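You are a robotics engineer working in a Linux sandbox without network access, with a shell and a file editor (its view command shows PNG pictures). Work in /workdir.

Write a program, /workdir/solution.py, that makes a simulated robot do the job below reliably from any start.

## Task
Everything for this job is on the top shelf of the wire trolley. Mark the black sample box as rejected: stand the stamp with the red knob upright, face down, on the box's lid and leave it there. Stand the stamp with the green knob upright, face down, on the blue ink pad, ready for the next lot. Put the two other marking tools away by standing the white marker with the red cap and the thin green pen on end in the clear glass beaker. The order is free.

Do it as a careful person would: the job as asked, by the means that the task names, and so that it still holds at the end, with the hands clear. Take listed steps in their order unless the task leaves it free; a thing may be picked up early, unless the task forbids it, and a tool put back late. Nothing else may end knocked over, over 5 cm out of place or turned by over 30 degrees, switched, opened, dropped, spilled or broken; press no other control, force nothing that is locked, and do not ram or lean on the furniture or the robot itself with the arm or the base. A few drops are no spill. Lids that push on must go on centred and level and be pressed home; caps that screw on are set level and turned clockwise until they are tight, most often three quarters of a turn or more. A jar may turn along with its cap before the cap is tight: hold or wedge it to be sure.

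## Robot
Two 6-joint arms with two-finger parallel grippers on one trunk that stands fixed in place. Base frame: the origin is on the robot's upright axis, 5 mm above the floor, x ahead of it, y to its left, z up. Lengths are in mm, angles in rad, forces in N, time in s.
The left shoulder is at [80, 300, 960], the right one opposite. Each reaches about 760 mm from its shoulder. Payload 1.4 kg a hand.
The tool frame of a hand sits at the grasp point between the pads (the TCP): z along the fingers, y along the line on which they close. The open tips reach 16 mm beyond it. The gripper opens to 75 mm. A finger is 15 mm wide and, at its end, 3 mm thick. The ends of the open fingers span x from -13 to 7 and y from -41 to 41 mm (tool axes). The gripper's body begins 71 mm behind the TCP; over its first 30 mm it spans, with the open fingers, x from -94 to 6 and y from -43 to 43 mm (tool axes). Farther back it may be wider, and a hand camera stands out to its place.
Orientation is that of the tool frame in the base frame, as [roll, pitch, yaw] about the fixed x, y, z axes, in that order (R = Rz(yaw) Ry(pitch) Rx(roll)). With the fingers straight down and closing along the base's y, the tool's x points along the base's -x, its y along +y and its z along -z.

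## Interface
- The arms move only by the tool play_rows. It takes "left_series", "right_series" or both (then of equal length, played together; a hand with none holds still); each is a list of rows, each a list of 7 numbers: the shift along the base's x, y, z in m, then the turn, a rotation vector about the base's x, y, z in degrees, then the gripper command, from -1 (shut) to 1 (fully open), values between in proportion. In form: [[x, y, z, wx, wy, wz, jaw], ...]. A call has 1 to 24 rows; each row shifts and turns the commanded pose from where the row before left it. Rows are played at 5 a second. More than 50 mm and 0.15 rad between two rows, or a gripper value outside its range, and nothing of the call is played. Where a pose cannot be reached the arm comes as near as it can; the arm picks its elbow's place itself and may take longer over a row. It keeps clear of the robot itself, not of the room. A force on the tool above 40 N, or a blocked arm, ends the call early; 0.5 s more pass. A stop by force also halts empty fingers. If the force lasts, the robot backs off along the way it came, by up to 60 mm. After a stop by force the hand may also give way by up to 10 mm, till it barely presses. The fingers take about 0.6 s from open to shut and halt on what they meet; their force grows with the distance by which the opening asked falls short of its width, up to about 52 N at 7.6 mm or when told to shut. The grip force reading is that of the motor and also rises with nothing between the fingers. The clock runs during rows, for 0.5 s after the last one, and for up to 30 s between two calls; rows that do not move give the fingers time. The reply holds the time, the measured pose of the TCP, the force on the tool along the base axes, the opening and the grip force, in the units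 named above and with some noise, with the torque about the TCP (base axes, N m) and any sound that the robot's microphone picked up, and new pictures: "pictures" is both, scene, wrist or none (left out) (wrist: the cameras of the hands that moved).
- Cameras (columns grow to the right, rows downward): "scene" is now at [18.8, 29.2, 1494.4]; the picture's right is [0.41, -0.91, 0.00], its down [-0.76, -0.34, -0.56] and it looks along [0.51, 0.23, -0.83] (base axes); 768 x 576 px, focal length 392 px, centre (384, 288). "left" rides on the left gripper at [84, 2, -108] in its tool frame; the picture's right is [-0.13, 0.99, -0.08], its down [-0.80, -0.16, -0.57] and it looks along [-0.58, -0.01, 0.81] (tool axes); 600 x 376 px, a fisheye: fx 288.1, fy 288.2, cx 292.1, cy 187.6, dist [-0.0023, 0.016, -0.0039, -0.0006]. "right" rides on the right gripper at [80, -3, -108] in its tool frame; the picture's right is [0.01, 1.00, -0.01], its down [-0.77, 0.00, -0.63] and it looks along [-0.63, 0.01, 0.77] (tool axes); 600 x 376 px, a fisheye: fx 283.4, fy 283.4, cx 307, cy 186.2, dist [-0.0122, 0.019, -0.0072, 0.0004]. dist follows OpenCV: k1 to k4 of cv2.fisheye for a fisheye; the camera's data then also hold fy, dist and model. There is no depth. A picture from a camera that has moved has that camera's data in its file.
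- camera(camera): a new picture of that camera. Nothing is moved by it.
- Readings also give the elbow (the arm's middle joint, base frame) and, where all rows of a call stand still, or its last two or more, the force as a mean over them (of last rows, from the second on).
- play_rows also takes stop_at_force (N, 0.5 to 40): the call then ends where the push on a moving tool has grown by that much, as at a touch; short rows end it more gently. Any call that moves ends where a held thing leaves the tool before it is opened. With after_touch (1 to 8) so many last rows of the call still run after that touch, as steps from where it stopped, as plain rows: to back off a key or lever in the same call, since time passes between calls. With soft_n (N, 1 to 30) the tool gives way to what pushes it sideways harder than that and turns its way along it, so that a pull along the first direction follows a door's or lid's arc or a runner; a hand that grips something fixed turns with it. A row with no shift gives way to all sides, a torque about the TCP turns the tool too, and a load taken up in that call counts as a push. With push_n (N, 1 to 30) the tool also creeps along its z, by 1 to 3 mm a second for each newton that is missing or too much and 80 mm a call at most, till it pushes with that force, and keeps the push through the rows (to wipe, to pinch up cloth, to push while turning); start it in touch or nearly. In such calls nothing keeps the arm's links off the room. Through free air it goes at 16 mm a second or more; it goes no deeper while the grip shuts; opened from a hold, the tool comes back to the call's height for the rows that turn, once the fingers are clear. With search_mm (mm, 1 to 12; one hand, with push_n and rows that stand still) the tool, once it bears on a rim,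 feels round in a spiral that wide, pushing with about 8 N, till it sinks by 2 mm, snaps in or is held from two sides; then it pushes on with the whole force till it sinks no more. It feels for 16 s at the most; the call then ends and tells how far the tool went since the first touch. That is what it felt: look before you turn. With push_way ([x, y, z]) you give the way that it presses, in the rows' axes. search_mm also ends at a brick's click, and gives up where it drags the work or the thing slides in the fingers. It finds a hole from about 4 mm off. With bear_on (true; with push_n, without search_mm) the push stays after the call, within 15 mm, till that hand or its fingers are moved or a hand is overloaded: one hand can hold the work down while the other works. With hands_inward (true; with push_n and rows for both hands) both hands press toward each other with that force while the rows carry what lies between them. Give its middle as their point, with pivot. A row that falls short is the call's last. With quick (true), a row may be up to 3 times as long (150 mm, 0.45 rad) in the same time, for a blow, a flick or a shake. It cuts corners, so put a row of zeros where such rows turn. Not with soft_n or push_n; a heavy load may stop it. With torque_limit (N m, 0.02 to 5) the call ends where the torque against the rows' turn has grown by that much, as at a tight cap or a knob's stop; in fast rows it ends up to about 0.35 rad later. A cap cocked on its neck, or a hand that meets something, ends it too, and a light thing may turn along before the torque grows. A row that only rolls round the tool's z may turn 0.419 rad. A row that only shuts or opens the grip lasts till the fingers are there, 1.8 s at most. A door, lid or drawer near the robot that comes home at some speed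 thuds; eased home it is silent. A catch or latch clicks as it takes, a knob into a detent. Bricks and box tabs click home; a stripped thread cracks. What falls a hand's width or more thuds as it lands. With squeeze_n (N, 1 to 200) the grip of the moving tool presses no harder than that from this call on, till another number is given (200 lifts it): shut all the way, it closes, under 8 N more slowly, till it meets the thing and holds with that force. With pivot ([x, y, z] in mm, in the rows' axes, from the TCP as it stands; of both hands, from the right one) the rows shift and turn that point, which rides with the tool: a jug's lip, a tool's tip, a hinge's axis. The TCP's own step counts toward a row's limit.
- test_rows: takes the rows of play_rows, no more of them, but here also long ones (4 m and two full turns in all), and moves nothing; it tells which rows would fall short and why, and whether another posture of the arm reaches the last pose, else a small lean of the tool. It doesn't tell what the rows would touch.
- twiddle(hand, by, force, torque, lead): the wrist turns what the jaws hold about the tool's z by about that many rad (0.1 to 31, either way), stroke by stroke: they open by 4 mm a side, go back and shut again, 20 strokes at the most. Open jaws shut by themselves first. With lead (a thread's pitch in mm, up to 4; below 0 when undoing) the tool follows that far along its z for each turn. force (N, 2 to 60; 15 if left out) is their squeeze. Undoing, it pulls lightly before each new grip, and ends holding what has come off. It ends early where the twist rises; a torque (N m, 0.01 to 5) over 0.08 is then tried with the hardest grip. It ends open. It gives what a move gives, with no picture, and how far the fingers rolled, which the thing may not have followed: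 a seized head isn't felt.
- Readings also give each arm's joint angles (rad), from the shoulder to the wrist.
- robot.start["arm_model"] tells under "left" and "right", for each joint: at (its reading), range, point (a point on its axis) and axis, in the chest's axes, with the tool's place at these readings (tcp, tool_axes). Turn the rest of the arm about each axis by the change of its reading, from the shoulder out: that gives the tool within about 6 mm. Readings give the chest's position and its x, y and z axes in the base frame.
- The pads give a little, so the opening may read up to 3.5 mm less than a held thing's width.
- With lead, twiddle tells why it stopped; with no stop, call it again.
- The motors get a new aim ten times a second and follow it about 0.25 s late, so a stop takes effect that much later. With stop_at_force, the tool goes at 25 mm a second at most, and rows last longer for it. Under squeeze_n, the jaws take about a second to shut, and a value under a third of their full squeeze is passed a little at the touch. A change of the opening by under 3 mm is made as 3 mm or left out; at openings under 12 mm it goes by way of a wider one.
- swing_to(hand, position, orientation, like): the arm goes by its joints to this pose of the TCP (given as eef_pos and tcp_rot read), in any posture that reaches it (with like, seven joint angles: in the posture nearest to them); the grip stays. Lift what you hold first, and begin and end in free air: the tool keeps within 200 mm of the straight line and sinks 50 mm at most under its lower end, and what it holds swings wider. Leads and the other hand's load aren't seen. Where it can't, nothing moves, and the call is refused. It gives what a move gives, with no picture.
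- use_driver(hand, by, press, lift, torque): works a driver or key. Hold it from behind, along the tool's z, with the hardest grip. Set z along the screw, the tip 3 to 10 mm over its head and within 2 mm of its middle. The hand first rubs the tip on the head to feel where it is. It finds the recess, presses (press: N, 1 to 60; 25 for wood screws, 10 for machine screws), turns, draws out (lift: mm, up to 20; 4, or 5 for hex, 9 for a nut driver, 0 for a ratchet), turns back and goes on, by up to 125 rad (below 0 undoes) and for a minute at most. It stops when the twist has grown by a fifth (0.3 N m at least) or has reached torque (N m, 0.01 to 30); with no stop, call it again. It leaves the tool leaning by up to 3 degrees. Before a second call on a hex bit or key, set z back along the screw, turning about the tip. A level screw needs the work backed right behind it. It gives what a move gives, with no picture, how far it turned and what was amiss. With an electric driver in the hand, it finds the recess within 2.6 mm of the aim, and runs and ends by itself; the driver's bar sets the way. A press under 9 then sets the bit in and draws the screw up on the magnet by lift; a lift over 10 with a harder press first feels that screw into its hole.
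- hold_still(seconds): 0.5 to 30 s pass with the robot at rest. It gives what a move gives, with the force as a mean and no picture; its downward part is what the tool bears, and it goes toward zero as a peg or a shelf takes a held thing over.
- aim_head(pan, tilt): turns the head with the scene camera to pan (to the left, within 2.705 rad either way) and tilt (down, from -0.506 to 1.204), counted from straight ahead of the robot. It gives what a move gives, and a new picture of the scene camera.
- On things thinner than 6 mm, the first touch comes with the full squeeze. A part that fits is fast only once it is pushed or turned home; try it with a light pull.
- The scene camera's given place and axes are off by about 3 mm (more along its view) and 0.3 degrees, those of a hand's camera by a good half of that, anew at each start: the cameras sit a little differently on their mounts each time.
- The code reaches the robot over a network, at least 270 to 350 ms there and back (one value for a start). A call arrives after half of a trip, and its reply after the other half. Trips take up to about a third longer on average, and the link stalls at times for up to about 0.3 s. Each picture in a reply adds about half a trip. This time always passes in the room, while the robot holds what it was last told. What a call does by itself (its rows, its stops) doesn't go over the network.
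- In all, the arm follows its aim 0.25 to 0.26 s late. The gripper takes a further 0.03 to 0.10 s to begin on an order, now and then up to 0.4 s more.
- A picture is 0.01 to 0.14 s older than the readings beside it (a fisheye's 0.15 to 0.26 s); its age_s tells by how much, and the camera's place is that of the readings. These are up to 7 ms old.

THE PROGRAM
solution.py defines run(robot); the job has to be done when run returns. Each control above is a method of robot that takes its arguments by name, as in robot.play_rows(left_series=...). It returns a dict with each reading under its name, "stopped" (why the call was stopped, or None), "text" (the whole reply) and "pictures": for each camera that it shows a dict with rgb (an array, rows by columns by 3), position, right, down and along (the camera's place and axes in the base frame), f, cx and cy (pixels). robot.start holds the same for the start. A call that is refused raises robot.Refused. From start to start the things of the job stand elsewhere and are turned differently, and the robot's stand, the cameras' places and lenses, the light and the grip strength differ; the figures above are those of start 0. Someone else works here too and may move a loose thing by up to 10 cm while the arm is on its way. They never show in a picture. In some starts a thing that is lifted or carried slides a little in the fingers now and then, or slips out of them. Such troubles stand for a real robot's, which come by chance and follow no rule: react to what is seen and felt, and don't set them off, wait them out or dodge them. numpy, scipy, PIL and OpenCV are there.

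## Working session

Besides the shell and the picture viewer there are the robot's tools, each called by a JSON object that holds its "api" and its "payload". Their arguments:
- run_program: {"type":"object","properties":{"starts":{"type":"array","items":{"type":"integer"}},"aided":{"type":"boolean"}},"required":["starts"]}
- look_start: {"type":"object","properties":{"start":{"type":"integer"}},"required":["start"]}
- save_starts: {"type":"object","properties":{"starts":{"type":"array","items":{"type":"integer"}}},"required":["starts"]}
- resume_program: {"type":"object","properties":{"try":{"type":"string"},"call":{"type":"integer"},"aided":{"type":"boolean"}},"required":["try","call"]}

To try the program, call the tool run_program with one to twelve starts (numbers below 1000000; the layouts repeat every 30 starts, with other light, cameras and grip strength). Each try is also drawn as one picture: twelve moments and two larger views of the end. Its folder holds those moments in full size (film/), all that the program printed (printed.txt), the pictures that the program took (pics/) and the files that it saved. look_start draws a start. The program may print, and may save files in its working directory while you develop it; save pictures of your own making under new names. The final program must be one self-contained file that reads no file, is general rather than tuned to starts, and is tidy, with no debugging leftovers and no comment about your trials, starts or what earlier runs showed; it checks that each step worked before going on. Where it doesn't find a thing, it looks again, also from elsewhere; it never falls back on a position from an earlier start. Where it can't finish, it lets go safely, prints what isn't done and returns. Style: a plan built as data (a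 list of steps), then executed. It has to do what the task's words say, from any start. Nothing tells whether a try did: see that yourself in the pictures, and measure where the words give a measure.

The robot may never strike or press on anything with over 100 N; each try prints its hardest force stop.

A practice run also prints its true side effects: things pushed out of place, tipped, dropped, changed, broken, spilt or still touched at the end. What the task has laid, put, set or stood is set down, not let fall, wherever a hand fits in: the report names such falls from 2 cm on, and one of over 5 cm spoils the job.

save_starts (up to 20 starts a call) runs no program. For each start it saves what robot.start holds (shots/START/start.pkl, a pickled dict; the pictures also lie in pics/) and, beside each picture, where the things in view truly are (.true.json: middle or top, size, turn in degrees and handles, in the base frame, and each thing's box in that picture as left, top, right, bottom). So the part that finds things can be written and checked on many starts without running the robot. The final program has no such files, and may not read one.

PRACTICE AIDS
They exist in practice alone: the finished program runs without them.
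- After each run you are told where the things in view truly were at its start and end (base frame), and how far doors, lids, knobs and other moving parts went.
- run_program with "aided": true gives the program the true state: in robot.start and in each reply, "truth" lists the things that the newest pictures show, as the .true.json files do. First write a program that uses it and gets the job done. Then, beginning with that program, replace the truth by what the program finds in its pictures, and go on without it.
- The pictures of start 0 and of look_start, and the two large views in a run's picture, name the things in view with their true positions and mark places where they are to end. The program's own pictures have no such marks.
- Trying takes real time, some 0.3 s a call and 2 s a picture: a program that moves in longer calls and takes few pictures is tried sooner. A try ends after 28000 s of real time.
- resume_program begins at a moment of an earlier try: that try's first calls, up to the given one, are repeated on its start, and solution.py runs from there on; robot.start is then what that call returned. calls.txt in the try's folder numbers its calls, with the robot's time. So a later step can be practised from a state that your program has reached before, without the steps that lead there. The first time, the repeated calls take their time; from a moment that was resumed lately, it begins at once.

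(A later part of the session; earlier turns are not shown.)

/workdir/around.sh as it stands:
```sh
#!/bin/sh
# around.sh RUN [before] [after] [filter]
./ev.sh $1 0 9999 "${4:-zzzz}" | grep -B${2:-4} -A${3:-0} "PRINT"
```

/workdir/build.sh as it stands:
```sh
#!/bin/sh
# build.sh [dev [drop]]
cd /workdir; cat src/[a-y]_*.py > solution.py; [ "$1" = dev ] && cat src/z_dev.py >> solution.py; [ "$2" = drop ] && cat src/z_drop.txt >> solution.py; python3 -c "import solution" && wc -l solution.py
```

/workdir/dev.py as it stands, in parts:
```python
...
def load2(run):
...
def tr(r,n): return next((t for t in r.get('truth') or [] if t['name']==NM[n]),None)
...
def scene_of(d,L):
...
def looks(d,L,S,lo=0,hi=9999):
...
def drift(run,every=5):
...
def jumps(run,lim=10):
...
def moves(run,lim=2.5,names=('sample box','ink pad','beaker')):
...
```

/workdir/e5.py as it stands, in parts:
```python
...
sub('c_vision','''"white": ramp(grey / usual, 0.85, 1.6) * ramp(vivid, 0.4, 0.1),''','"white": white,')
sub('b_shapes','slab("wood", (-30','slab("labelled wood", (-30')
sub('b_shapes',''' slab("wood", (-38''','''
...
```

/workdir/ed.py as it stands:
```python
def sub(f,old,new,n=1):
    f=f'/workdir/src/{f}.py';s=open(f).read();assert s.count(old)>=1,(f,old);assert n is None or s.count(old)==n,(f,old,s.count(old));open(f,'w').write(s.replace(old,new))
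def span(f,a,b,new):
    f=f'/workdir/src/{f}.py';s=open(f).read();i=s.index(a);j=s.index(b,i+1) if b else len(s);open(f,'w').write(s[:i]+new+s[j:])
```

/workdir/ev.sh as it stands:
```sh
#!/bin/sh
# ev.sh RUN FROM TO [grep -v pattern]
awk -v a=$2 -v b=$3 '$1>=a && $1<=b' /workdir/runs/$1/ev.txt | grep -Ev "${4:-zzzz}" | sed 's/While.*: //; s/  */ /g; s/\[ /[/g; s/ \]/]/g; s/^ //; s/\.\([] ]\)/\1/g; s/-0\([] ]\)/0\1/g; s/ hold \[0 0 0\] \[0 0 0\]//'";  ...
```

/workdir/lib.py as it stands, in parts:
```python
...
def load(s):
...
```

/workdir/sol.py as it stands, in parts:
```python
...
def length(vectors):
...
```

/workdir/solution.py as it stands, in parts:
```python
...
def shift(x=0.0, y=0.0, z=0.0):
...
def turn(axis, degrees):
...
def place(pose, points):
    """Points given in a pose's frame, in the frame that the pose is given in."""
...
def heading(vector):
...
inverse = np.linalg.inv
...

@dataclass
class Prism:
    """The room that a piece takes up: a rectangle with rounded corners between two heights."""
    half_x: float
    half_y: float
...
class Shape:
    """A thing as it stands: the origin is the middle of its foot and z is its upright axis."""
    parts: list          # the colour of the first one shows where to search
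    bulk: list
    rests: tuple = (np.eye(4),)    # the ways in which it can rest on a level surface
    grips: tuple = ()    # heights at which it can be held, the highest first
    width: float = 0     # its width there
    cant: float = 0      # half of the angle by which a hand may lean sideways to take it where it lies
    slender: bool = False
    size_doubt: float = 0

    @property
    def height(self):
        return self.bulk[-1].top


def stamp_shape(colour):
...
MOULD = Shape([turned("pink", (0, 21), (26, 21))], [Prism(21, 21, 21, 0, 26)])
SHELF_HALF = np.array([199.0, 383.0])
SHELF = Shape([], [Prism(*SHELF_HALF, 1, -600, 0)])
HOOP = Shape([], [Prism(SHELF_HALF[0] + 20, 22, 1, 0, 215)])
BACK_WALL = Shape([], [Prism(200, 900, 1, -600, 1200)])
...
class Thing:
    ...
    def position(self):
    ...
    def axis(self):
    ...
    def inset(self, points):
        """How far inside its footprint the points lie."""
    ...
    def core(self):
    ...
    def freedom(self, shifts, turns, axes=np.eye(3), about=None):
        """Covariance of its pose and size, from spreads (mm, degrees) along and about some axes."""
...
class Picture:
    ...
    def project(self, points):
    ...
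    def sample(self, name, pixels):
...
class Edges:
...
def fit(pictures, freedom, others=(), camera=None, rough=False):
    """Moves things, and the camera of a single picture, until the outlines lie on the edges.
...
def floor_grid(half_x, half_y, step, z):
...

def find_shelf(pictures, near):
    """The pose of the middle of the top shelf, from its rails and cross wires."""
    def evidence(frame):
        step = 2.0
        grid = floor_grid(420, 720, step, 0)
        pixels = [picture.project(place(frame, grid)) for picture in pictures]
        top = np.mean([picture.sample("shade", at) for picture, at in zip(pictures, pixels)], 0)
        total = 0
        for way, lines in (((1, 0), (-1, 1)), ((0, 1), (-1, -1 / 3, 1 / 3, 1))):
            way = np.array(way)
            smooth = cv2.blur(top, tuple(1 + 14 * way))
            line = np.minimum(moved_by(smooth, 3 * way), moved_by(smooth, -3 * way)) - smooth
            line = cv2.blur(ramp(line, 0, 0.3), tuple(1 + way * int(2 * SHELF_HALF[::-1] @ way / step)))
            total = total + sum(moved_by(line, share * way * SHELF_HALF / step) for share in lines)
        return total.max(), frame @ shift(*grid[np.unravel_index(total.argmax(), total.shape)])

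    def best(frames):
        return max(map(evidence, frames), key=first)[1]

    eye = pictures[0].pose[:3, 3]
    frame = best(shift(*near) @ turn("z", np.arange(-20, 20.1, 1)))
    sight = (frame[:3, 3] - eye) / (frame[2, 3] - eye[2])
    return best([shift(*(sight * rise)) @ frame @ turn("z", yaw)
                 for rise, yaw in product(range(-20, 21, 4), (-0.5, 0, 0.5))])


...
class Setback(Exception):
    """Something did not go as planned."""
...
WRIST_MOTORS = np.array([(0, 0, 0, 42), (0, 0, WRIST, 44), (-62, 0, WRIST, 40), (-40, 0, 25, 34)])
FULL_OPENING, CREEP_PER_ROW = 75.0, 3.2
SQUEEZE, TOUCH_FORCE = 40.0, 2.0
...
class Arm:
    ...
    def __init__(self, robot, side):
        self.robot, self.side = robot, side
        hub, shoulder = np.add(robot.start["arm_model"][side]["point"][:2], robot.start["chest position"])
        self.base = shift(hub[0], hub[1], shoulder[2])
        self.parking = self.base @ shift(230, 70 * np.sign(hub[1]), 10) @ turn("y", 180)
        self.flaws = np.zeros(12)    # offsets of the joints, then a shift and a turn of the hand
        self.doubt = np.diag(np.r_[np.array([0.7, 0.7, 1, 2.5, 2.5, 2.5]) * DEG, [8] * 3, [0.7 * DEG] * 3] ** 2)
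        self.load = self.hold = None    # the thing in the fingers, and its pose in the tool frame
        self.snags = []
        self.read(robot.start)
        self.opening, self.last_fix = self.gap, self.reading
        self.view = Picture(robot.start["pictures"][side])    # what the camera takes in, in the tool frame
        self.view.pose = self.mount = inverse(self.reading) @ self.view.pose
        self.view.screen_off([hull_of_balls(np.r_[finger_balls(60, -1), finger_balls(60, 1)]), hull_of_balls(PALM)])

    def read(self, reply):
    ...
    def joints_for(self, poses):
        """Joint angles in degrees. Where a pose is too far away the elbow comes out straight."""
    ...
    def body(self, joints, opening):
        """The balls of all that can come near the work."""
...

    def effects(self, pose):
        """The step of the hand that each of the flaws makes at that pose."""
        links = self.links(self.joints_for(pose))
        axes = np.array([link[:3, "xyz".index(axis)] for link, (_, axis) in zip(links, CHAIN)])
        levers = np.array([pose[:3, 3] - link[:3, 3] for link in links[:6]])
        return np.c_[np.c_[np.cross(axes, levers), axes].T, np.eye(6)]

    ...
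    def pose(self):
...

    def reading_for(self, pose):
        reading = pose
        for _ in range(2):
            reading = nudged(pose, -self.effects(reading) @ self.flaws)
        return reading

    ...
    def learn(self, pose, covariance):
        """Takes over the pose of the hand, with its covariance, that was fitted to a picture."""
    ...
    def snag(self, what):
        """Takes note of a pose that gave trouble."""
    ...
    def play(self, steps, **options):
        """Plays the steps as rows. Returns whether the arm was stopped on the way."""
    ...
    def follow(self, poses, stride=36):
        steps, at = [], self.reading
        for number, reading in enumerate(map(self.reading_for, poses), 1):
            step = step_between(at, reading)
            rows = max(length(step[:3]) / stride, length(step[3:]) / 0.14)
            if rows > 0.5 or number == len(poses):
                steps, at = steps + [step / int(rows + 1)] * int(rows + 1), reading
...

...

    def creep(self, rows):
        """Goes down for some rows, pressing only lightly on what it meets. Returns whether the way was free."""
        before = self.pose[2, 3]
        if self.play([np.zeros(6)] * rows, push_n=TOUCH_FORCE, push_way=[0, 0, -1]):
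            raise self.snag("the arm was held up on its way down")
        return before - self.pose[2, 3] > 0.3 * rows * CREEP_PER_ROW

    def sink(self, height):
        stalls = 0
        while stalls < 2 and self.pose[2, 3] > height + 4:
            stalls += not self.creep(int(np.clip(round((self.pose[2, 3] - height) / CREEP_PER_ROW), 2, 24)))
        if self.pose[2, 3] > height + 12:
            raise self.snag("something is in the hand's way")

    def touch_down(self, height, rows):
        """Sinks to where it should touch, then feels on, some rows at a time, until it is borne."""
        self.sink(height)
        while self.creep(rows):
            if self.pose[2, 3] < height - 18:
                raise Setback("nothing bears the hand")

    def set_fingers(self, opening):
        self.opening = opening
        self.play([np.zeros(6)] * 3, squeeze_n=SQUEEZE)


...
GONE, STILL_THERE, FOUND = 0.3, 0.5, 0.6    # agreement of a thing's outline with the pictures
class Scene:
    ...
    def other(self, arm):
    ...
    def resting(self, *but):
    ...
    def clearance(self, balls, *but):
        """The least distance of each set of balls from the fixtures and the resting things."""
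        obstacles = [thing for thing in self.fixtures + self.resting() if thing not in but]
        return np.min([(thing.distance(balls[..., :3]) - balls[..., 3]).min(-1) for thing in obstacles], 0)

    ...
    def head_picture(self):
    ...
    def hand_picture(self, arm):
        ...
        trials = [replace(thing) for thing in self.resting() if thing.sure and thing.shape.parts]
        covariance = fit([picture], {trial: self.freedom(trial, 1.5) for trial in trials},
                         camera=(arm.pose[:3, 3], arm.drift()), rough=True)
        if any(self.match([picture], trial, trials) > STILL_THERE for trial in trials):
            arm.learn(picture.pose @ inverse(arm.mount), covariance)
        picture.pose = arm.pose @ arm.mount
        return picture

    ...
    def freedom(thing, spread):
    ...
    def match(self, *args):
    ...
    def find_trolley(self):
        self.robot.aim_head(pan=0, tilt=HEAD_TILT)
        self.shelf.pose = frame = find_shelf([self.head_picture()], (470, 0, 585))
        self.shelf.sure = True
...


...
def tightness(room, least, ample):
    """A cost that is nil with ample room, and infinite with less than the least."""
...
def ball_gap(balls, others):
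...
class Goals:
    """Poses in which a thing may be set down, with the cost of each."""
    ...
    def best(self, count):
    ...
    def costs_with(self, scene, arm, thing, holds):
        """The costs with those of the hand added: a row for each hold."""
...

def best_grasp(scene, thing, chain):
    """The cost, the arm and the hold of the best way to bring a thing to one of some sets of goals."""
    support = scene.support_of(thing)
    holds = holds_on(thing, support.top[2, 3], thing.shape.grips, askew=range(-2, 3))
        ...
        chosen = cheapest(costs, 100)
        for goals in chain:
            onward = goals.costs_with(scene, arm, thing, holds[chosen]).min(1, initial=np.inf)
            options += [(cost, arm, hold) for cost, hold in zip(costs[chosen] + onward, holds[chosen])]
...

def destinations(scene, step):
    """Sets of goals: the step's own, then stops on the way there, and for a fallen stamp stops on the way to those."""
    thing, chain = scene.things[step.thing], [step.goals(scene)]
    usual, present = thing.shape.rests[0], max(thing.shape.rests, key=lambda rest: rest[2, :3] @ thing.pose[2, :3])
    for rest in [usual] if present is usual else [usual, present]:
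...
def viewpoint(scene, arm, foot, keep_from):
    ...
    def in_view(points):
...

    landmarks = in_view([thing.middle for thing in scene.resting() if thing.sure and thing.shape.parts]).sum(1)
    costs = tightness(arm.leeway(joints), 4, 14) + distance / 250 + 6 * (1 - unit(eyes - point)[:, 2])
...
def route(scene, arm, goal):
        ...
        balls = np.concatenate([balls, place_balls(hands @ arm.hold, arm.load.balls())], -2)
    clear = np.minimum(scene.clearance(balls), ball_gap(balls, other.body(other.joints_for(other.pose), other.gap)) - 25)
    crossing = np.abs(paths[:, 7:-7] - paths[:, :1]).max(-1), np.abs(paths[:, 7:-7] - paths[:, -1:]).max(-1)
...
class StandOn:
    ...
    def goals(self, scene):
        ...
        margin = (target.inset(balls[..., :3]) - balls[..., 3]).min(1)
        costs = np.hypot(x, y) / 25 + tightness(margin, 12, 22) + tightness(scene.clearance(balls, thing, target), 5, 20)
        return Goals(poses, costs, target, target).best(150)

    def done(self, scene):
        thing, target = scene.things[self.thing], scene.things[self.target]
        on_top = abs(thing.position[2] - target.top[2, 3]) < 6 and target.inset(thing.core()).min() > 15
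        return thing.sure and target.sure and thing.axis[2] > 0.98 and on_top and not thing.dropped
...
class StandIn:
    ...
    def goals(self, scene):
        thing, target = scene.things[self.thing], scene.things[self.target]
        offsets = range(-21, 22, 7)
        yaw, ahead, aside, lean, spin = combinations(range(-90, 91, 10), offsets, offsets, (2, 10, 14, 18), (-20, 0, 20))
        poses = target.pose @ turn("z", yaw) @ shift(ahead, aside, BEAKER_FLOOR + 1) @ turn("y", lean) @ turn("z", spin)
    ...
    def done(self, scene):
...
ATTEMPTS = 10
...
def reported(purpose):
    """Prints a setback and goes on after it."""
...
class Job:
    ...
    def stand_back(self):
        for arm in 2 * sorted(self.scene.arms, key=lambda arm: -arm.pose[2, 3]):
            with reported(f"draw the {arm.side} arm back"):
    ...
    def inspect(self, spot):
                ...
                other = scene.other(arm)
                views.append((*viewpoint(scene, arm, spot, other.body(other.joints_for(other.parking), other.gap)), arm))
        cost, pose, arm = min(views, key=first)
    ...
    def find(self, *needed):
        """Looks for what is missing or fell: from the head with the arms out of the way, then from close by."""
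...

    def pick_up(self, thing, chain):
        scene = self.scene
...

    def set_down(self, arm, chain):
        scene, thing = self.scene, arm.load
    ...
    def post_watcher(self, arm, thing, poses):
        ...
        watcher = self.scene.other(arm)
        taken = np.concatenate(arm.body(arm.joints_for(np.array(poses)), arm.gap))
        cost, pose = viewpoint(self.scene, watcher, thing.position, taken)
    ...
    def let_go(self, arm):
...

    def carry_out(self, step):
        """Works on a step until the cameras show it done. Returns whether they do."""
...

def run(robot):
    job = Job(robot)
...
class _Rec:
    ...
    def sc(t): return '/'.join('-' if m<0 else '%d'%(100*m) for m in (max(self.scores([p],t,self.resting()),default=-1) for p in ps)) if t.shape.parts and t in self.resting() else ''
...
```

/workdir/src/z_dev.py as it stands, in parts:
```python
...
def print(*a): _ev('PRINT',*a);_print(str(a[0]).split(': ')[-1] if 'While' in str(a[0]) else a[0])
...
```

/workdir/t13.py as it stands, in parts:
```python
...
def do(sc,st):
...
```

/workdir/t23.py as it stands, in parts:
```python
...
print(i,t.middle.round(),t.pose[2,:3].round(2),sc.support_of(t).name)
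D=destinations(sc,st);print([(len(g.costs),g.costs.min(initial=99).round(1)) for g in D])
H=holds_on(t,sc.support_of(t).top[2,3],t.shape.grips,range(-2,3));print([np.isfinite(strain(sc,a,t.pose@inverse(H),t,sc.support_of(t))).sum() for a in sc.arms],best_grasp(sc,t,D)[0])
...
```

{"api": "run_program", "payload": {"starts": [26,31,36,37,38,43,48,49], "aided": true}}

```text
start 26: the program ran to its end; ended at 320 s after 188 calls; force stops 0; side effects: none; picture: runs/014_start26/film.png
truly, at the start (base frame, mm): reject stamp middle [614.0, 36.0, 636.0], turned -1.0 degrees; sample box middle [477.0, 198.0, 614.0], turned -1.0 degrees; pass stamp middle [625.0, 166.0, 622.0], turned -1.0 degrees; ink pad middle [614.0, 36.0, 592.0], turned -1.0 degrees; marker pen middle [443.0, 31.0, 594.0], turned -1.0 degrees; lab beaker middle [600.0, -103.0, 633.0], turned -1.0 degrees; pen middle [483.0, -93.0, 590.0], turned -1.0 degrees
truly, at the end (base frame, mm): reject stamp middle [474.0, 199.0, 680.0], turned 18.0 degrees; sample box middle [477.0, 198.0, 614.0], turned -1.0 degrees; pass stamp middle [615.0, 36.0, 636.0], turned -2.0 degrees; ink pad middle [614.0, 36.0, 592.0], turned -1.0 degrees; marker pen middle [616.0, -116.0, 657.0], turned -58.0 degrees; lab beaker middle [603.0, -104.0, 633.0], turned -3.0 degrees; pen middle [611.0, -96.0, 651.0], turned 25.0 degrees
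truly, parts that move: bake oven door turns from 0 (shut) to 100 (open) degrees: 0 at the start, 0 to 0 on the way, 0 at the end; bake oven door latch turns from 0 (shut) to 90 (open) degrees: 0 at the start, 0 to 0 on the way, 0 at the end

start 31: the program ran to its end; ended at 345 s after 190 calls; force stops 0; side effects: none; picture: runs/014_start31/film.png
truly, at the start (base frame, mm): reject stamp middle [610.0, 25.0, 644.0], turned 2.0 degrees; sample box middle [465.0, 180.0, 619.0], turned 2.0 degrees; pass stamp middle [614.0, 155.0, 630.0], turned 2.0 degrees; ink pad middle [610.0, 25.0, 600.0], turned 2.0 degrees; marker pen middle [439.0, 11.0, 602.0], turned 2.0 degrees; lab beaker middle [603.0, -115.0, 640.0], turned 2.0 degrees; pen middle [485.0, -111.0, 598.0], turned 2.0 degrees; filled resin mould middle [637.0, 254.0, 606.0], turned 2.0 degrees
truly, at the end (base frame, mm): reject stamp middle [467.0, 179.0, 683.0], turned 12.0 degrees; sample box middle [465.0, 180.0, 619.0], turned 2.0 degrees; pass stamp middle [609.0, 25.0, 644.0], turned 1.0 degrees; ink pad middle [609.0, 25.0, 600.0], turned 2.0 degrees; marker pen middle [623.0, -129.0, 664.0], turned -61.0 degrees; lab beaker middle [616.0, -112.0, 640.0], turned -6.0 degrees; pen middle [626.0, -110.0, 657.0], turned -1.0 degrees
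truly, parts that move: bake oven door turns from 0 (shut) to 100 (open) degrees: 0 at the start, 0 to 0 on the way, 0 at the end; bake oven door latch turns from 0 (shut) to 90 (open) degrees: 0 at the start, 0 to 0 on the way, 0 at the end

start 36: the program ran to its end; ended at 350 s after 195 calls; force stops 0; side effects: none; picture: runs/014_start36/film.png
truly, at the start (base frame, mm): reject stamp middle [552.0, 217.0, 642.0], turned 5.0 degrees; sample box middle [398.0, 363.0, 617.0], turned 5.0 degrees; pass stamp middle [549.0, 347.0, 628.0], turned 5.0 degrees; ink pad middle [552.0, 217.0, 598.0], turned 5.0 degrees; marker pen middle [383.0, 192.0, 600.0], turned 5.0 degrees; lab beaker middle [554.0, 77.0, 638.0], turned 5.0 degrees; pen middle [436.0, 73.0, 596.0], turned 5.0 degrees
truly, at the end (base frame, mm): reject stamp middle [401.0, 365.0, 680.0], turned 36.0 degrees; sample box middle [398.0, 363.0, 617.0], turned 5.0 degrees; pass stamp middle [550.0, 218.0, 642.0], turned 5.0 degrees; ink pad middle [553.0, 216.0, 598.0], turned 5.0 degrees; marker pen middle [572.0, 80.0, 661.0], turned 9.0 degrees; lab beaker middle [558.0, 75.0, 638.0], turned 5.0 degrees; pen middle [575.0, 63.0, 660.0], turned 15.0 degrees
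truly, parts that move: bake oven door turns from 0 (shut) to 100 (open) degrees: 0 at the start, 0 to 0 on the way, 0 at the end; bake oven door latch turns from 0 (shut) to 90 (open) degrees: 0 at the start, 0 to 0 on the way, 0 at the end

start 37: the program ran to its end; ended at 385 s after 215 calls; force stops 0; side effects: none; picture: runs/014_start37/film.png
truly, at the start (base frame, mm): reject stamp middle [452.0, 65.0, 628.0], turned 6.0 degrees; sample box middle [294.0, 208.0, 604.0], turned 6.0 degrees; pass stamp middle [445.0, 195.0, 614.0], turned 6.0 degrees; ink pad middle [452.0, 65.0, 584.0], turned 6.0 degrees; marker pen middle [283.0, 37.0, 586.0], turned 6.0 degrees; lab beaker middle [457.0, -75.0, 625.0], turned 6.0 degrees; pen middle [339.0, -81.0, 582.0], turned 6.0 degrees; filled resin mould middle [460.0, 296.0, 590.0], turned 6.0 degrees
truly, at the end (base frame, mm): reject stamp middle [294.0, 209.0, 668.0], turned 6.0 degrees; sample box middle [294.0, 208.0, 604.0], turned 6.0 degrees; pass stamp middle [453.0, 65.0, 628.0], turned 6.0 degrees; ink pad middle [452.0, 66.0, 584.0], turned 7.0 degrees; marker pen middle [471.0, -80.0, 648.0], turned -26.0 degrees; lab beaker middle [458.0, -70.0, 625.0], turned 4.0 degrees; pen middle [476.0, -65.0, 646.0], turned -31.0 degrees; filled resin mould middle [460.0, 296.0, 590.0], turned 6.0 degrees
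the pen is no longer where it was.

start 38: the program ran to its end; ended at 432 s after 235 calls; force stops 0; side effects: none; picture: runs/014_start38/film.png
truly, at the start (base frame, mm): reject stamp middle [591.0, 39.0, 629.0], turned 2.0 degrees; sample box middle [444.0, 192.0, 606.0], turned 2.0 degrees; pass stamp middle [593.0, 169.0, 615.0], turned 2.0 degrees; ink pad middle [591.0, 39.0, 585.0], turned 2.0 degrees; marker pen middle [420.0, 22.0, 587.0], turned 2.0 degrees; lab beaker middle [586.0, -101.0, 626.0], turned 2.0 degrees; pen middle [468.0, -99.0, 583.0], turned 2.0 degrees; filled resin mould middle [615.0, 269.0, 591.0], turned 2.0 degrees
truly, at the end (base frame, mm): reject stamp middle [445.0, 192.0, 670.0], turned 13.0 degrees; sample box middle [444.0, 192.0, 606.0], turned 2.0 degrees; pass stamp middle [591.0, 38.0, 629.0], turned 3.0 degrees; ink pad middle [591.0, 39.0, 585.0], turned 2.0 degrees; marker pen middle [602.0, -94.0, 649.0], turned 10.0 degrees; lab beaker middle [586.0, -101.0, 626.0], turned 2.0 degrees; pen middle [598.0, -110.0, 644.0], turned 6.0 degrees
truly, parts that move: bake oven door turns from 0 (shut) to 100 (open) degrees: 0 at the start, 0 to 0 on the way, 0 at the end; bake oven door latch turns from 0 (shut) to 90 (open) degrees: 0 at the start, 0 to 0 on the way, 0 at the end
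the marker is no longer where it was.

start 43: the program ran to its end; ended at 365 s after 200 calls; force stops 0; side effects: none; picture: runs/014_start43/film.png
truly, at the start (base frame, mm): reject stamp middle [505.0, -62.0, 633.0], turned -2.0 degrees; sample box middle [370.0, 102.0, 610.0], turned -2.0 degrees; pass stamp middle [517.0, 68.0, 619.0], turned -2.0 degrees; ink pad middle [505.0, -62.0, 589.0], turned -2.0 degrees; marker pen middle [334.0, -65.0, 591.0], turned -2.0 degrees; lab beaker middle [489.0, -201.0, 629.0], turned -2.0 degrees; pen middle [372.0, -189.0, 587.0], turned -2.0 degrees
truly, at the end (base frame, mm): reject stamp middle [369.0, 99.0, 676.0], turned 30.0 degrees; sample box middle [370.0, 102.0, 610.0], turned -2.0 degrees; pass stamp middle [507.0, -64.0, 633.0], turned 0.0 degrees; ink pad middle [505.0, -62.0, 589.0], turned -2.0 degrees; marker pen middle [498.0, -214.0, 652.0], turned -58.0 degrees; lab beaker middle [490.0, -201.0, 629.0], turned -2.0 degrees; pen middle [500.0, -197.0, 647.0], turned -10.0 degrees
truly, parts that move: bake oven door latch turns from 0 (shut) to 90 (open) degrees: 0 at the start, 0 to 0 on the way, 0 at the end; bake oven door turns from 0 (shut) to 100 (open) degrees: 0 at the start, 0 to 0 on the way, 0 at the end

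start 48: the program ran to its end; ended at 338 s after 186 calls; force stops 0; side effects: none; picture: runs/014_start48/film.png
truly, at the start (base frame, mm): reject stamp middle [621.0, 40.0, 640.0], turned -5.0 degrees; sample box middle [496.0, 211.0, 615.0], turned -5.0 degrees; pass stamp middle [641.0, 168.0, 626.0], turned -5.0 degrees; ink pad middle [621.0, 40.0, 596.0], turned -5.0 degrees; marker pen middle [450.0, 46.0, 598.0], turned -5.0 degrees; lab beaker middle [598.0, -99.0, 636.0], turned -5.0 degrees; pen middle [481.0, -80.0, 594.0], turned -5.0 degrees
truly, at the end (base frame, mm): reject stamp middle [494.0, 211.0, 678.0], turned 34.0 degrees; sample box middle [496.0, 211.0, 615.0], turned -5.0 degrees; pass stamp middle [622.0, 38.0, 640.0], turned -6.0 degrees; ink pad middle [621.0, 40.0, 596.0], turned -5.0 degrees; marker pen middle [617.0, -110.0, 659.0], turned -43.0 degrees; lab beaker middle [606.0, -100.0, 636.0], turned -5.0 degrees; pen middle [610.0, -91.0, 654.0], turned 39.0 degrees
truly, parts that move: bake oven door turns from 0 (shut) to 100 (open) degrees: 0 at the start, 0 to 0 on the way, 0 at the end; bake oven door latch turns from 0 (shut) to 90 (open) degrees: 0 at the start, 0 to 0 on the way, 0 at the end

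start 49: the program ran to its end; ended at 352 s after 199 calls; force stops 0; side effects: none; picture: runs/014_start49/film.png
truly, at the start (base frame, mm): reject stamp middle [633.0, -79.0, 628.0], turned -3.0 degrees; sample box middle [501.0, 88.0, 604.0], turned -3.0 degrees; pass stamp middle [648.0, 50.0, 614.0], turned -3.0 degrees; ink pad middle [633.0, -79.0, 584.0], turned -3.0 degrees; marker pen middle [462.0, -79.0, 586.0], turned -3.0 degrees; lab beaker middle [615.0, -218.0, 624.0], turned -3.0 degrees; pen middle [497.0, -204.0, 582.0], turned -3.0 degrees; bake oven door latch middle [827.0, -368.0, 843.0], turned to 0.0 degrees (shut 0.0, open 90.0)
truly, at the end (base frame, mm): reject stamp middle [501.0, 87.0, 669.0], turned 18.0 degrees; sample box middle [501.0, 88.0, 604.0], turned -3.0 degrees; pass stamp middle [634.0, -79.0, 628.0], turned -5.0 degrees; ink pad middle [633.0, -79.0, 584.0], turned -3.0 degrees; marker pen middle [620.0, -206.0, 647.0], turned 59.0 degrees; lab beaker middle [609.0, -217.0, 624.0], turned -5.0 degrees; pen middle [613.0, -226.0, 643.0], turned -27.0 degrees
truly, parts that move: bake oven door latch turns from 0 (shut) to 90 (open) degrees: 0 at the start, 0 to 0 on the way, 0 at the end; bake oven door turns from 0 (shut) to 100 (open) degrees: 0 at the start, 0 to 0 on the way, 0 at the end
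```

```bash
cd /workdir; cat > t32.py <<'EOF'
from dev import *
for run in sys.argv[1:]:
    d,L,S=load2(run);c0=None;o=[]
    for j,(n,k,r) in enumerate(L):
        t=tr(r,'beaker')
        if t:
            c=np.array(t['centre'])
            if c0 is not None and 1.9<length(c-c0)<40:
                rows=k.get('left_series') or k.get('right_series') or []
                o.append('%d%s%d:%s'%(j,'P' if 'push_n' in k else 'F' if 'squeeze_n' in k else 'M' if rows else 'c',len(rows),','.join('%d'%x for x in c-c0)))
            c0=c
    print(run,*o)
EOF
python3 t32.py 014_start31 014_start48 014_start49 014_start37 013_start24 013_start28 010_start3; for r in 37 38; do python3 -c "
from dev import *
jumps('014_start$r',14)"; done
```

```text
014_start31 174P20:4,1,0 175P2:5,1,0 176P2:3,1,0
014_start48 102P20:2,-1,0 103P2:2,-2,0 174P21:4,1,0
014_start49 186P20:-5,1,0
014_start37 200P21:0,2,0
013_start24 106P2:4,0,0 107P2:4,1,0
013_start28 184P2:3,1,0 185P1:2,0,0
010_start3 104P2:1,-2,0 105P2:2,-2,0
014_start38 93 green stamp [604.  33. 628.] axis [0. 0. 1.] err 14 True
014_start38 106 green stamp [604.  34. 628.] axis [0. 0. 1.] err 13 True
014_start38 227 pen [ 595. -118.  644.] axis [0.1 0.1 1. ] err 15 True
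014_start38 232 pen [ 608. -116.  643.] axis [0.5 0.1 0.9] err 11 True
```

```bash
cd /workdir && cat > t33.py <<'EOF'
from dev import *
# creep sequences that end in a release over the beaker: rows, descent, drift, Fz
for run in sys.argv[1:]:
    d,L,S=load2(run);pos={};seq=[];out=[]
    for j,(n,k,r) in enumerate(L):
        for h in('left','right'):
            if h+'_series' in k:
                p=np.array(r[h+'_eef_pos'])
                if 'push_n' in k: e=p-pos[h];seq.append('%d:%.0f/%.0f/%.0fN'%(len(k[h+'_series']),-e[2],length(e[:2]),r[h+'_force'][2]));g=r[h+'_finger_gap'];z=p[2]
                else:
                    if seq and 'squeeze_n' in k and g<22 and z>660: out.append(' '.join(seq))
                    seq=[]
                pos[h]=p
    print(run[-2:],' || '.join(out))
EOF
python3 t33.py 014_start31 014_start48 014_start49 014_start37 013_start24 013_start28 014_start43 014_start26; ./around.sh 014_start38 2 0 'fix'| cut -c1-150;  ./around.sh 014_start37 2 0 'fix' | cut -c1-150; python3 -c "
from dev import *
moves('014_start38',30,('marker',));moves('014_start37',30,('pen',))" | tr '\n' '|' | sed 's/  */ /g'
```

```text
31 22:68/1/5N 21:61/1/8N 2:4/0/7N 1:1/1/9N || 20:60/2/5N 2:-0/3/4N 2:0/2/8N 1:-0/1/7N
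48 20:60/1/5N 2:0/2/9N 1:-0/1/5N || 21:62/3/4N 1:-0/1/4N
49 20:61/2/1N 1:1/0/4N || 20:65/4/2N 1:2/1/0N 1:1/1/2N
37 21:66/1/3N 20:62/1/7N 2:4/1/3N 1:-0/1/3N || 21:58/4/3N 3:7/0/4N 1:1/0/5N 1:2/1/6N 1:-0/1/5N
24 20:66/2/1N 20:60/2/5N 2:0/2/5N 2:-0/2/6N 1:-0/0/5N || 20:65/2/3N 1:0/1/4N
28 20:63/2/3N 1:0/1/6N || 20:59/2/3N 2:0/3/4N 1:0/1/5N
43 20:60/1/5N 1:1/0/4N || 19:60/2/5N 1:1/0/2N 1:2/1/3N 1:2/1/3N 1:0/1/4N
26 20:58/1/7N 2:0/1/5N 2:0/2/10N 1:-0/1/5N || 21:71/5/2N 19:58/2/3N 1:0/1/2N
76 settle 1 [-0.3 0.6 -1] [0.3 0.1 0.2]
79 look sam+68/- ink+94/- red+83/- gre+56/- bea+ mar+82/91 pen+86/95 res+95/- rim [19-17@103, 58-26@0]
79 PRINT the marker is no longer where it was.
131 settle 4 [1.1 0.5 1] [0.2 -0.4 -0.1]
136 look sam+-/83 ink+84/93 red+-/79 gre+53/73 bea mar+-/92 pen+73/94 res+93/83 rim [17-13@104, 22-19@121]
136 PRINT the pen is no longer where it was.
76 mar(75)[ -2. -49. 0.]|77 mar(76)[ -2. -33. 0.]|104 mar(103)[ 1. -122. 26.]|138 mar(137)[192. 95. 194.]|143 mar(142)[ -3. -2. -68.]|148 mar(147)[ 1. 2. -62.]|133 pen(132)[46. 68. 0.]|155 pen(154)[-76. -46. 20.]|189 pen(188)[167. 18. 200.]|194 pen(193)[ -3. -3. -68.]|200 pen(199)[ 4. 2. -57.]|
```

```bash
cd /workdir && cat > e11.py <<'EOF'
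from ed import *
span('e_arm','    def creep','    def set_fingers','''    def creep(self, rows):
        """Goes down for some rows, pressing only lightly on what it meets. Returns whether the way was free."""
        before, expected = self.height, rows * CREEP_PER_ROW - self.slack
        self.slack = max(-expected, 0)
        if self.play([np.zeros(6)] * rows, push_n=TOUCH_FORCE, push_way=[0, 0, -1]):
            raise self.snag("the arm was held up on its way down")
        return expected < 1 or before - self.height > 0.3 * expected

    def sink(self, height):
        """Creeps down to a height. Returns whether nothing bears the hand there."""
        free = True
        while free and self.height > height + 4:
            free = self.creep(int(np.clip(round((self.height - height) / CREEP_PER_ROW), 2, 24)))
        if self.height > height + 12:
            raise self.snag("something is in the hand's way")
        return free

    def touch_down(self, height, rows):
        """Sinks to where it should touch, then feels on, some rows at a time, until it is borne."""
        if self.sink(height):
            while self.creep(rows):
                if self.height < height - 18:
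                    raise Setback("nothing bears the hand")

''')
sub('e_arm','''    def reading_for''','''    @property
    def height(self):
        return self.pose[2, 3]

    def reading_for''')
sub('e_arm','''        self.snags = []
''','''        self.snags = []
        self.slack = JOINT_SLACK        # how far it may be sent down before it begins to follow
''')
sub('e_arm','FULL_OPENING, CREEP_PER_ROW = 75.0, 3.2','FULL_OPENING, CREEP_PER_ROW, JOINT_SLACK = 75.0, 3.2, 16.0')
sub('e_arm','''        steps, at = [], self.reading
''','''        steps, at, self.slack = [], self.reading, JOINT_SLACK
''')
sub('f_scene','''        obstacles = [thing for thing in self.fixtures + self.resting() if thing not in but]
''','''        known = [thing for thing in self.resting() if thing.sure or not thing.dropped]
        obstacles = [thing for thing in self.fixtures + known if thing not in but]
''')
sub('f_scene','''        covariance = fit([picture], {trial: self.freedom(trial, 1.5) for trial in trials},
                         camera=(arm.pose[:3, 3], arm.drift()), rough=True)
        if any(self.match([picture], trial, trials) > STILL_THERE for trial in trials):
            arm.learn(picture.pose @ inverse(arm.mount), covariance)
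''','''        if trials:
            covariance = fit([picture], {trial: self.freedom(trial, 1.5) for trial in trials},
                             camera=(arm.pose[:3, 3], arm.drift()), rough=True)
            if any(self.match([picture], trial, trials) > STILL_THERE for trial in trials):
                arm.learn(picture.pose @ inverse(arm.mount), covariance)
''')
sub('g_plan','''    landmarks = in_view([thing.middle for thing in scene.resting() if thing.sure and thing.shape.parts]).sum(1)''',
'''    landmarks = sum(in_view(thing.middle)[:, 0] for thing in scene.resting() if thing.sure and thing.shape.parts)''')
span('g_plan','def destinations','    usual, present','''def with_stopovers(scene, thing, goals):
    """A chain of goal sets: these, then places on the way there, and for a fallen stamp places on the way to those."""
    chain = [goals]
''')
sub('g_plan','''

def best_grasp''','''

NOWHERE = Goals(np.empty((0, 4, 4)), np.empty(0), None)


def best_grasp''')
span('g_plan','        on_top = abs(','\n\n@dataclass\nclass StandIn','''        return (thing.sure and target.sure and not thing.dropped and thing.axis[2] > 0.98
                and abs(thing.position[2] - target.top[2, 3]) < 6 and target.inset(thing.core()).min() > 15)
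''')
span('h_job','    def carry_out','def run(','''    def lay_aside(self, arm):
        """Frees a hand whose load can't go to its place: onto a free spot, or else straight down."""
        for _ in range(3):
            if arm.load:
                with reported(f"lay the {arm.load.name} aside"):
                    self.set_down(arm, NOWHERE)
        if arm.load:
            with reported(f"put the {arm.load.name} down"):
                while arm.creep(4):
                    pass
                self.let_go(arm)

    def carry_out(self, step):
        """Works on a step until the cameras show it done. Returns whether they do."""
        scene = self.scene
        thing, target = scene.things[step.thing], scene.things[step.target]
        with reported("see where the glass stands"):
            self.find(scene.things["beaker"])
        for attempts_left in range(ATTEMPTS, -1, -1):
            try:
                holder = next((arm for arm in scene.arms if arm.load is thing), None)
                self.find(*([target] if holder else [target, thing]))
                if not holder and step.done(scene):
                    return True
                if attempts_left:
                    holder = holder or self.pick_up(thing, step.goals(scene))
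                    self.set_down(holder, step.goals(scene))
            except Setback as setback:
                print(f"While trying to {step}: {setback}.")
                if isinstance(setback, Impasse):
                    break
        for arm in scene.arms:
            self.lay_aside(arm)
        return False


''')
sub('h_job','def pick_up(self, thing, chain):','def pick_up(self, thing, goals):')
sub('h_job','best_grasp(scene, thing, chain)','best_grasp(scene, thing, with_stopovers(scene, thing, goals))')
sub('h_job','def set_down(self, arm, chain):','def set_down(self, arm, wanted):\n        """Sets the load down at one of the wanted goals, or where it can be gripped better for them."""')
sub('h_job','for goals in chain\n','for goals in with_stopovers(scene, thing, wanted)\n')
sub('f_scene','find_shelf([self.head_picture()], (470, 0, 585))','find_shelf(self.head_picture())')
span('d_find','def find_shelf','        total = 0','''def find_shelf(picture):
    """The pose of the middle of the top shelf, from its rails and cross wires."""
    def evidence(frame):
        step = 2.0
        grid = floor_grid(460, 720, step, 0)
        top = picture.sample("shade", picture.project(place(frame, grid)))
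''')
span('d_find','    eye = pictures[0]','    sight = (','''    eye, forward = picture.pose[:3, 3], picture.pose[:3, 2]
    looked_at = eye + forward * (TROLLEY_HEIGHT - eye[2]) / forward[2]
    frame = best(shift(*looked_at) @ turn("z", np.arange(-20, 21)))
''')
sub('b_shapes','SHELF_HALF = np.array([199.0, 383.0])\n','SHELF_HALF = np.array([199.0, 383.0])\nTROLLEY_HEIGHT = 585.0    # nominal; where the shelf is against the robot is measured\n')
EOF
python3 e11.py; sed -i 's/destinations(sc,st)/with_stopovers(sc,t,st.goals(sc))/' t13.py t23.py; cat > t34.py <<'EOF'
from dev import *
o=[]
for run in sorted(glob.glob('runs/01[0-4]*')):
    d,L,S=load2(os.path.basename(run));sc=scene_of(d,L);t=next(tr(x[2],'ink pad') for x in L if tr(x[2],'ink pad'));F=sc.shelf.pose
    P=shift(*t['centre'][:2],t['foot_top_z'][0])@turn('z',t['yaw']);o.append(np.r_[(inverse(P)@F)[:3,3],heading((inverse(P)@F)[:3,0])])
print(np.percentile(o,[0,50,100],axis=0).round(1))
i,ps,rgbs,th=next(looks(d,L,S));sc.things.update(th)
for n in('pen','red stamp'):
    t=th[n];D=with_stopovers(sc,t,NOWHERE);c,a,h=best_grasp(sc,t,D);print(c,[g.costs_with(sc,a,t,h[None])[0].min(initial=99) for g in D])
EOF
python3 t34.py; ./build.sh; python3 -m pyflakes solution.py; awk 'length>120{print FILENAME":"FNR": "length}' src/[a-y]_*.py
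```

```text
[[-92.1 -79.6  -8.   -4.5]
 [-87.8 -74.5  -2.   -3.5]
 [-62.5 -66.6   5.   -3. ]]
31.803765761617218 [np.float64(99.0), np.float64(31.658752147447593)]
32.97276241719078 [np.float64(99.0), np.float64(32.6045677036054)]
1473 solution.py
src/g_plan.py:178: 121
src/g_plan.py:206: 121
src/g_plan.py:227: 121
src/h_job.py:41: 121
python3.13: No module named pyflakes
```

```bash
cd /workdir && cat > e12.py <<'EOF'
from ed import *
sub('g_plan','''    clear = np.minimum(scene.clearance(balls), ball_gap(balls, other.body(other.joints_for(other.pose), other.gap)) - 25)''',
'''    clear = np.minimum(scene.clearance(balls), ball_gap(balls, other.body_at(other.pose)) - 25)''')
sub('h_job','other.body(other.joints_for(other.parking), other.gap)','other.body_at(other.parking)')
sub('h_job','arm.body(arm.joints_for(np.array(poses)), arm.gap)','arm.body_at(np.array(poses))')
sub('e_arm','''    def effects(''','''    def body_at(self, poses):
        return self.body(self.joints_for(poses), self.gap)

    def effects(''')
sub('g_plan','''tightness(margin, 12, 22) + tightness(''','''tightness(margin, 12, 22)
        costs += tightness(''')
sub('g_plan','''        offsets = range(-21, 22, 7)
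''','''        offsets, leans = range(-21, 22, 7), (2, 10, 14, 18)
''')
sub('g_plan','offsets, offsets, (2, 10, 14, 18), ','offsets, offsets, leans, ')
sub('h_job','-arm.pose[2, 3]','-arm.height')
EOF
python3 e12.py; cat > build.sh <<'EOF'
#!/bin/sh
# build.sh [dev [drop]]
cd /workdir; python3 -c "
import glob
open('solution.py','w').write('\n\n\n'.join(open(f).read().strip('\n') for f in sorted(glob.glob('src/[a-y]_*.py')))+'\n')"
[ "$1" = dev ] && cat src/z_dev.py >> solution.py; [ "$2" = drop ] && cat src/z_drop.txt >> solution.py; python3 -c "import solution" && wc -l solution.py
EOF
cat > lint.py <<'EOF'
import re,ast,collections
s=open('/workdir/solution.py').read();c=collections.Counter(re.findall(r'[A-Za-z_]\w*',s));T=ast.parse(s)
N={n.name for n in ast.walk(T) if isinstance(n,(ast.FunctionDef,ast.ClassDef))}|{n.id for n in ast.walk(T) if isinstance(n,ast.Name) and isinstance(n.ctx,ast.Store)}|{n.asname or n.name for n in ast.walk(T) if isinstance(n,ast.alias)}|{n.arg for n in ast.walk(T) if isinstance(n,ast.arg)}
print('once:',[n for n in N if c[n]<2],'long:',[i for i,l in enumerate(s.split('\n'),1) if len(l)>120])
EOF
./build.sh; python3 lint.py; ./build.sh dev
```

```text
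1478 solution.py
once: [] long: []
1536 solution.py
```

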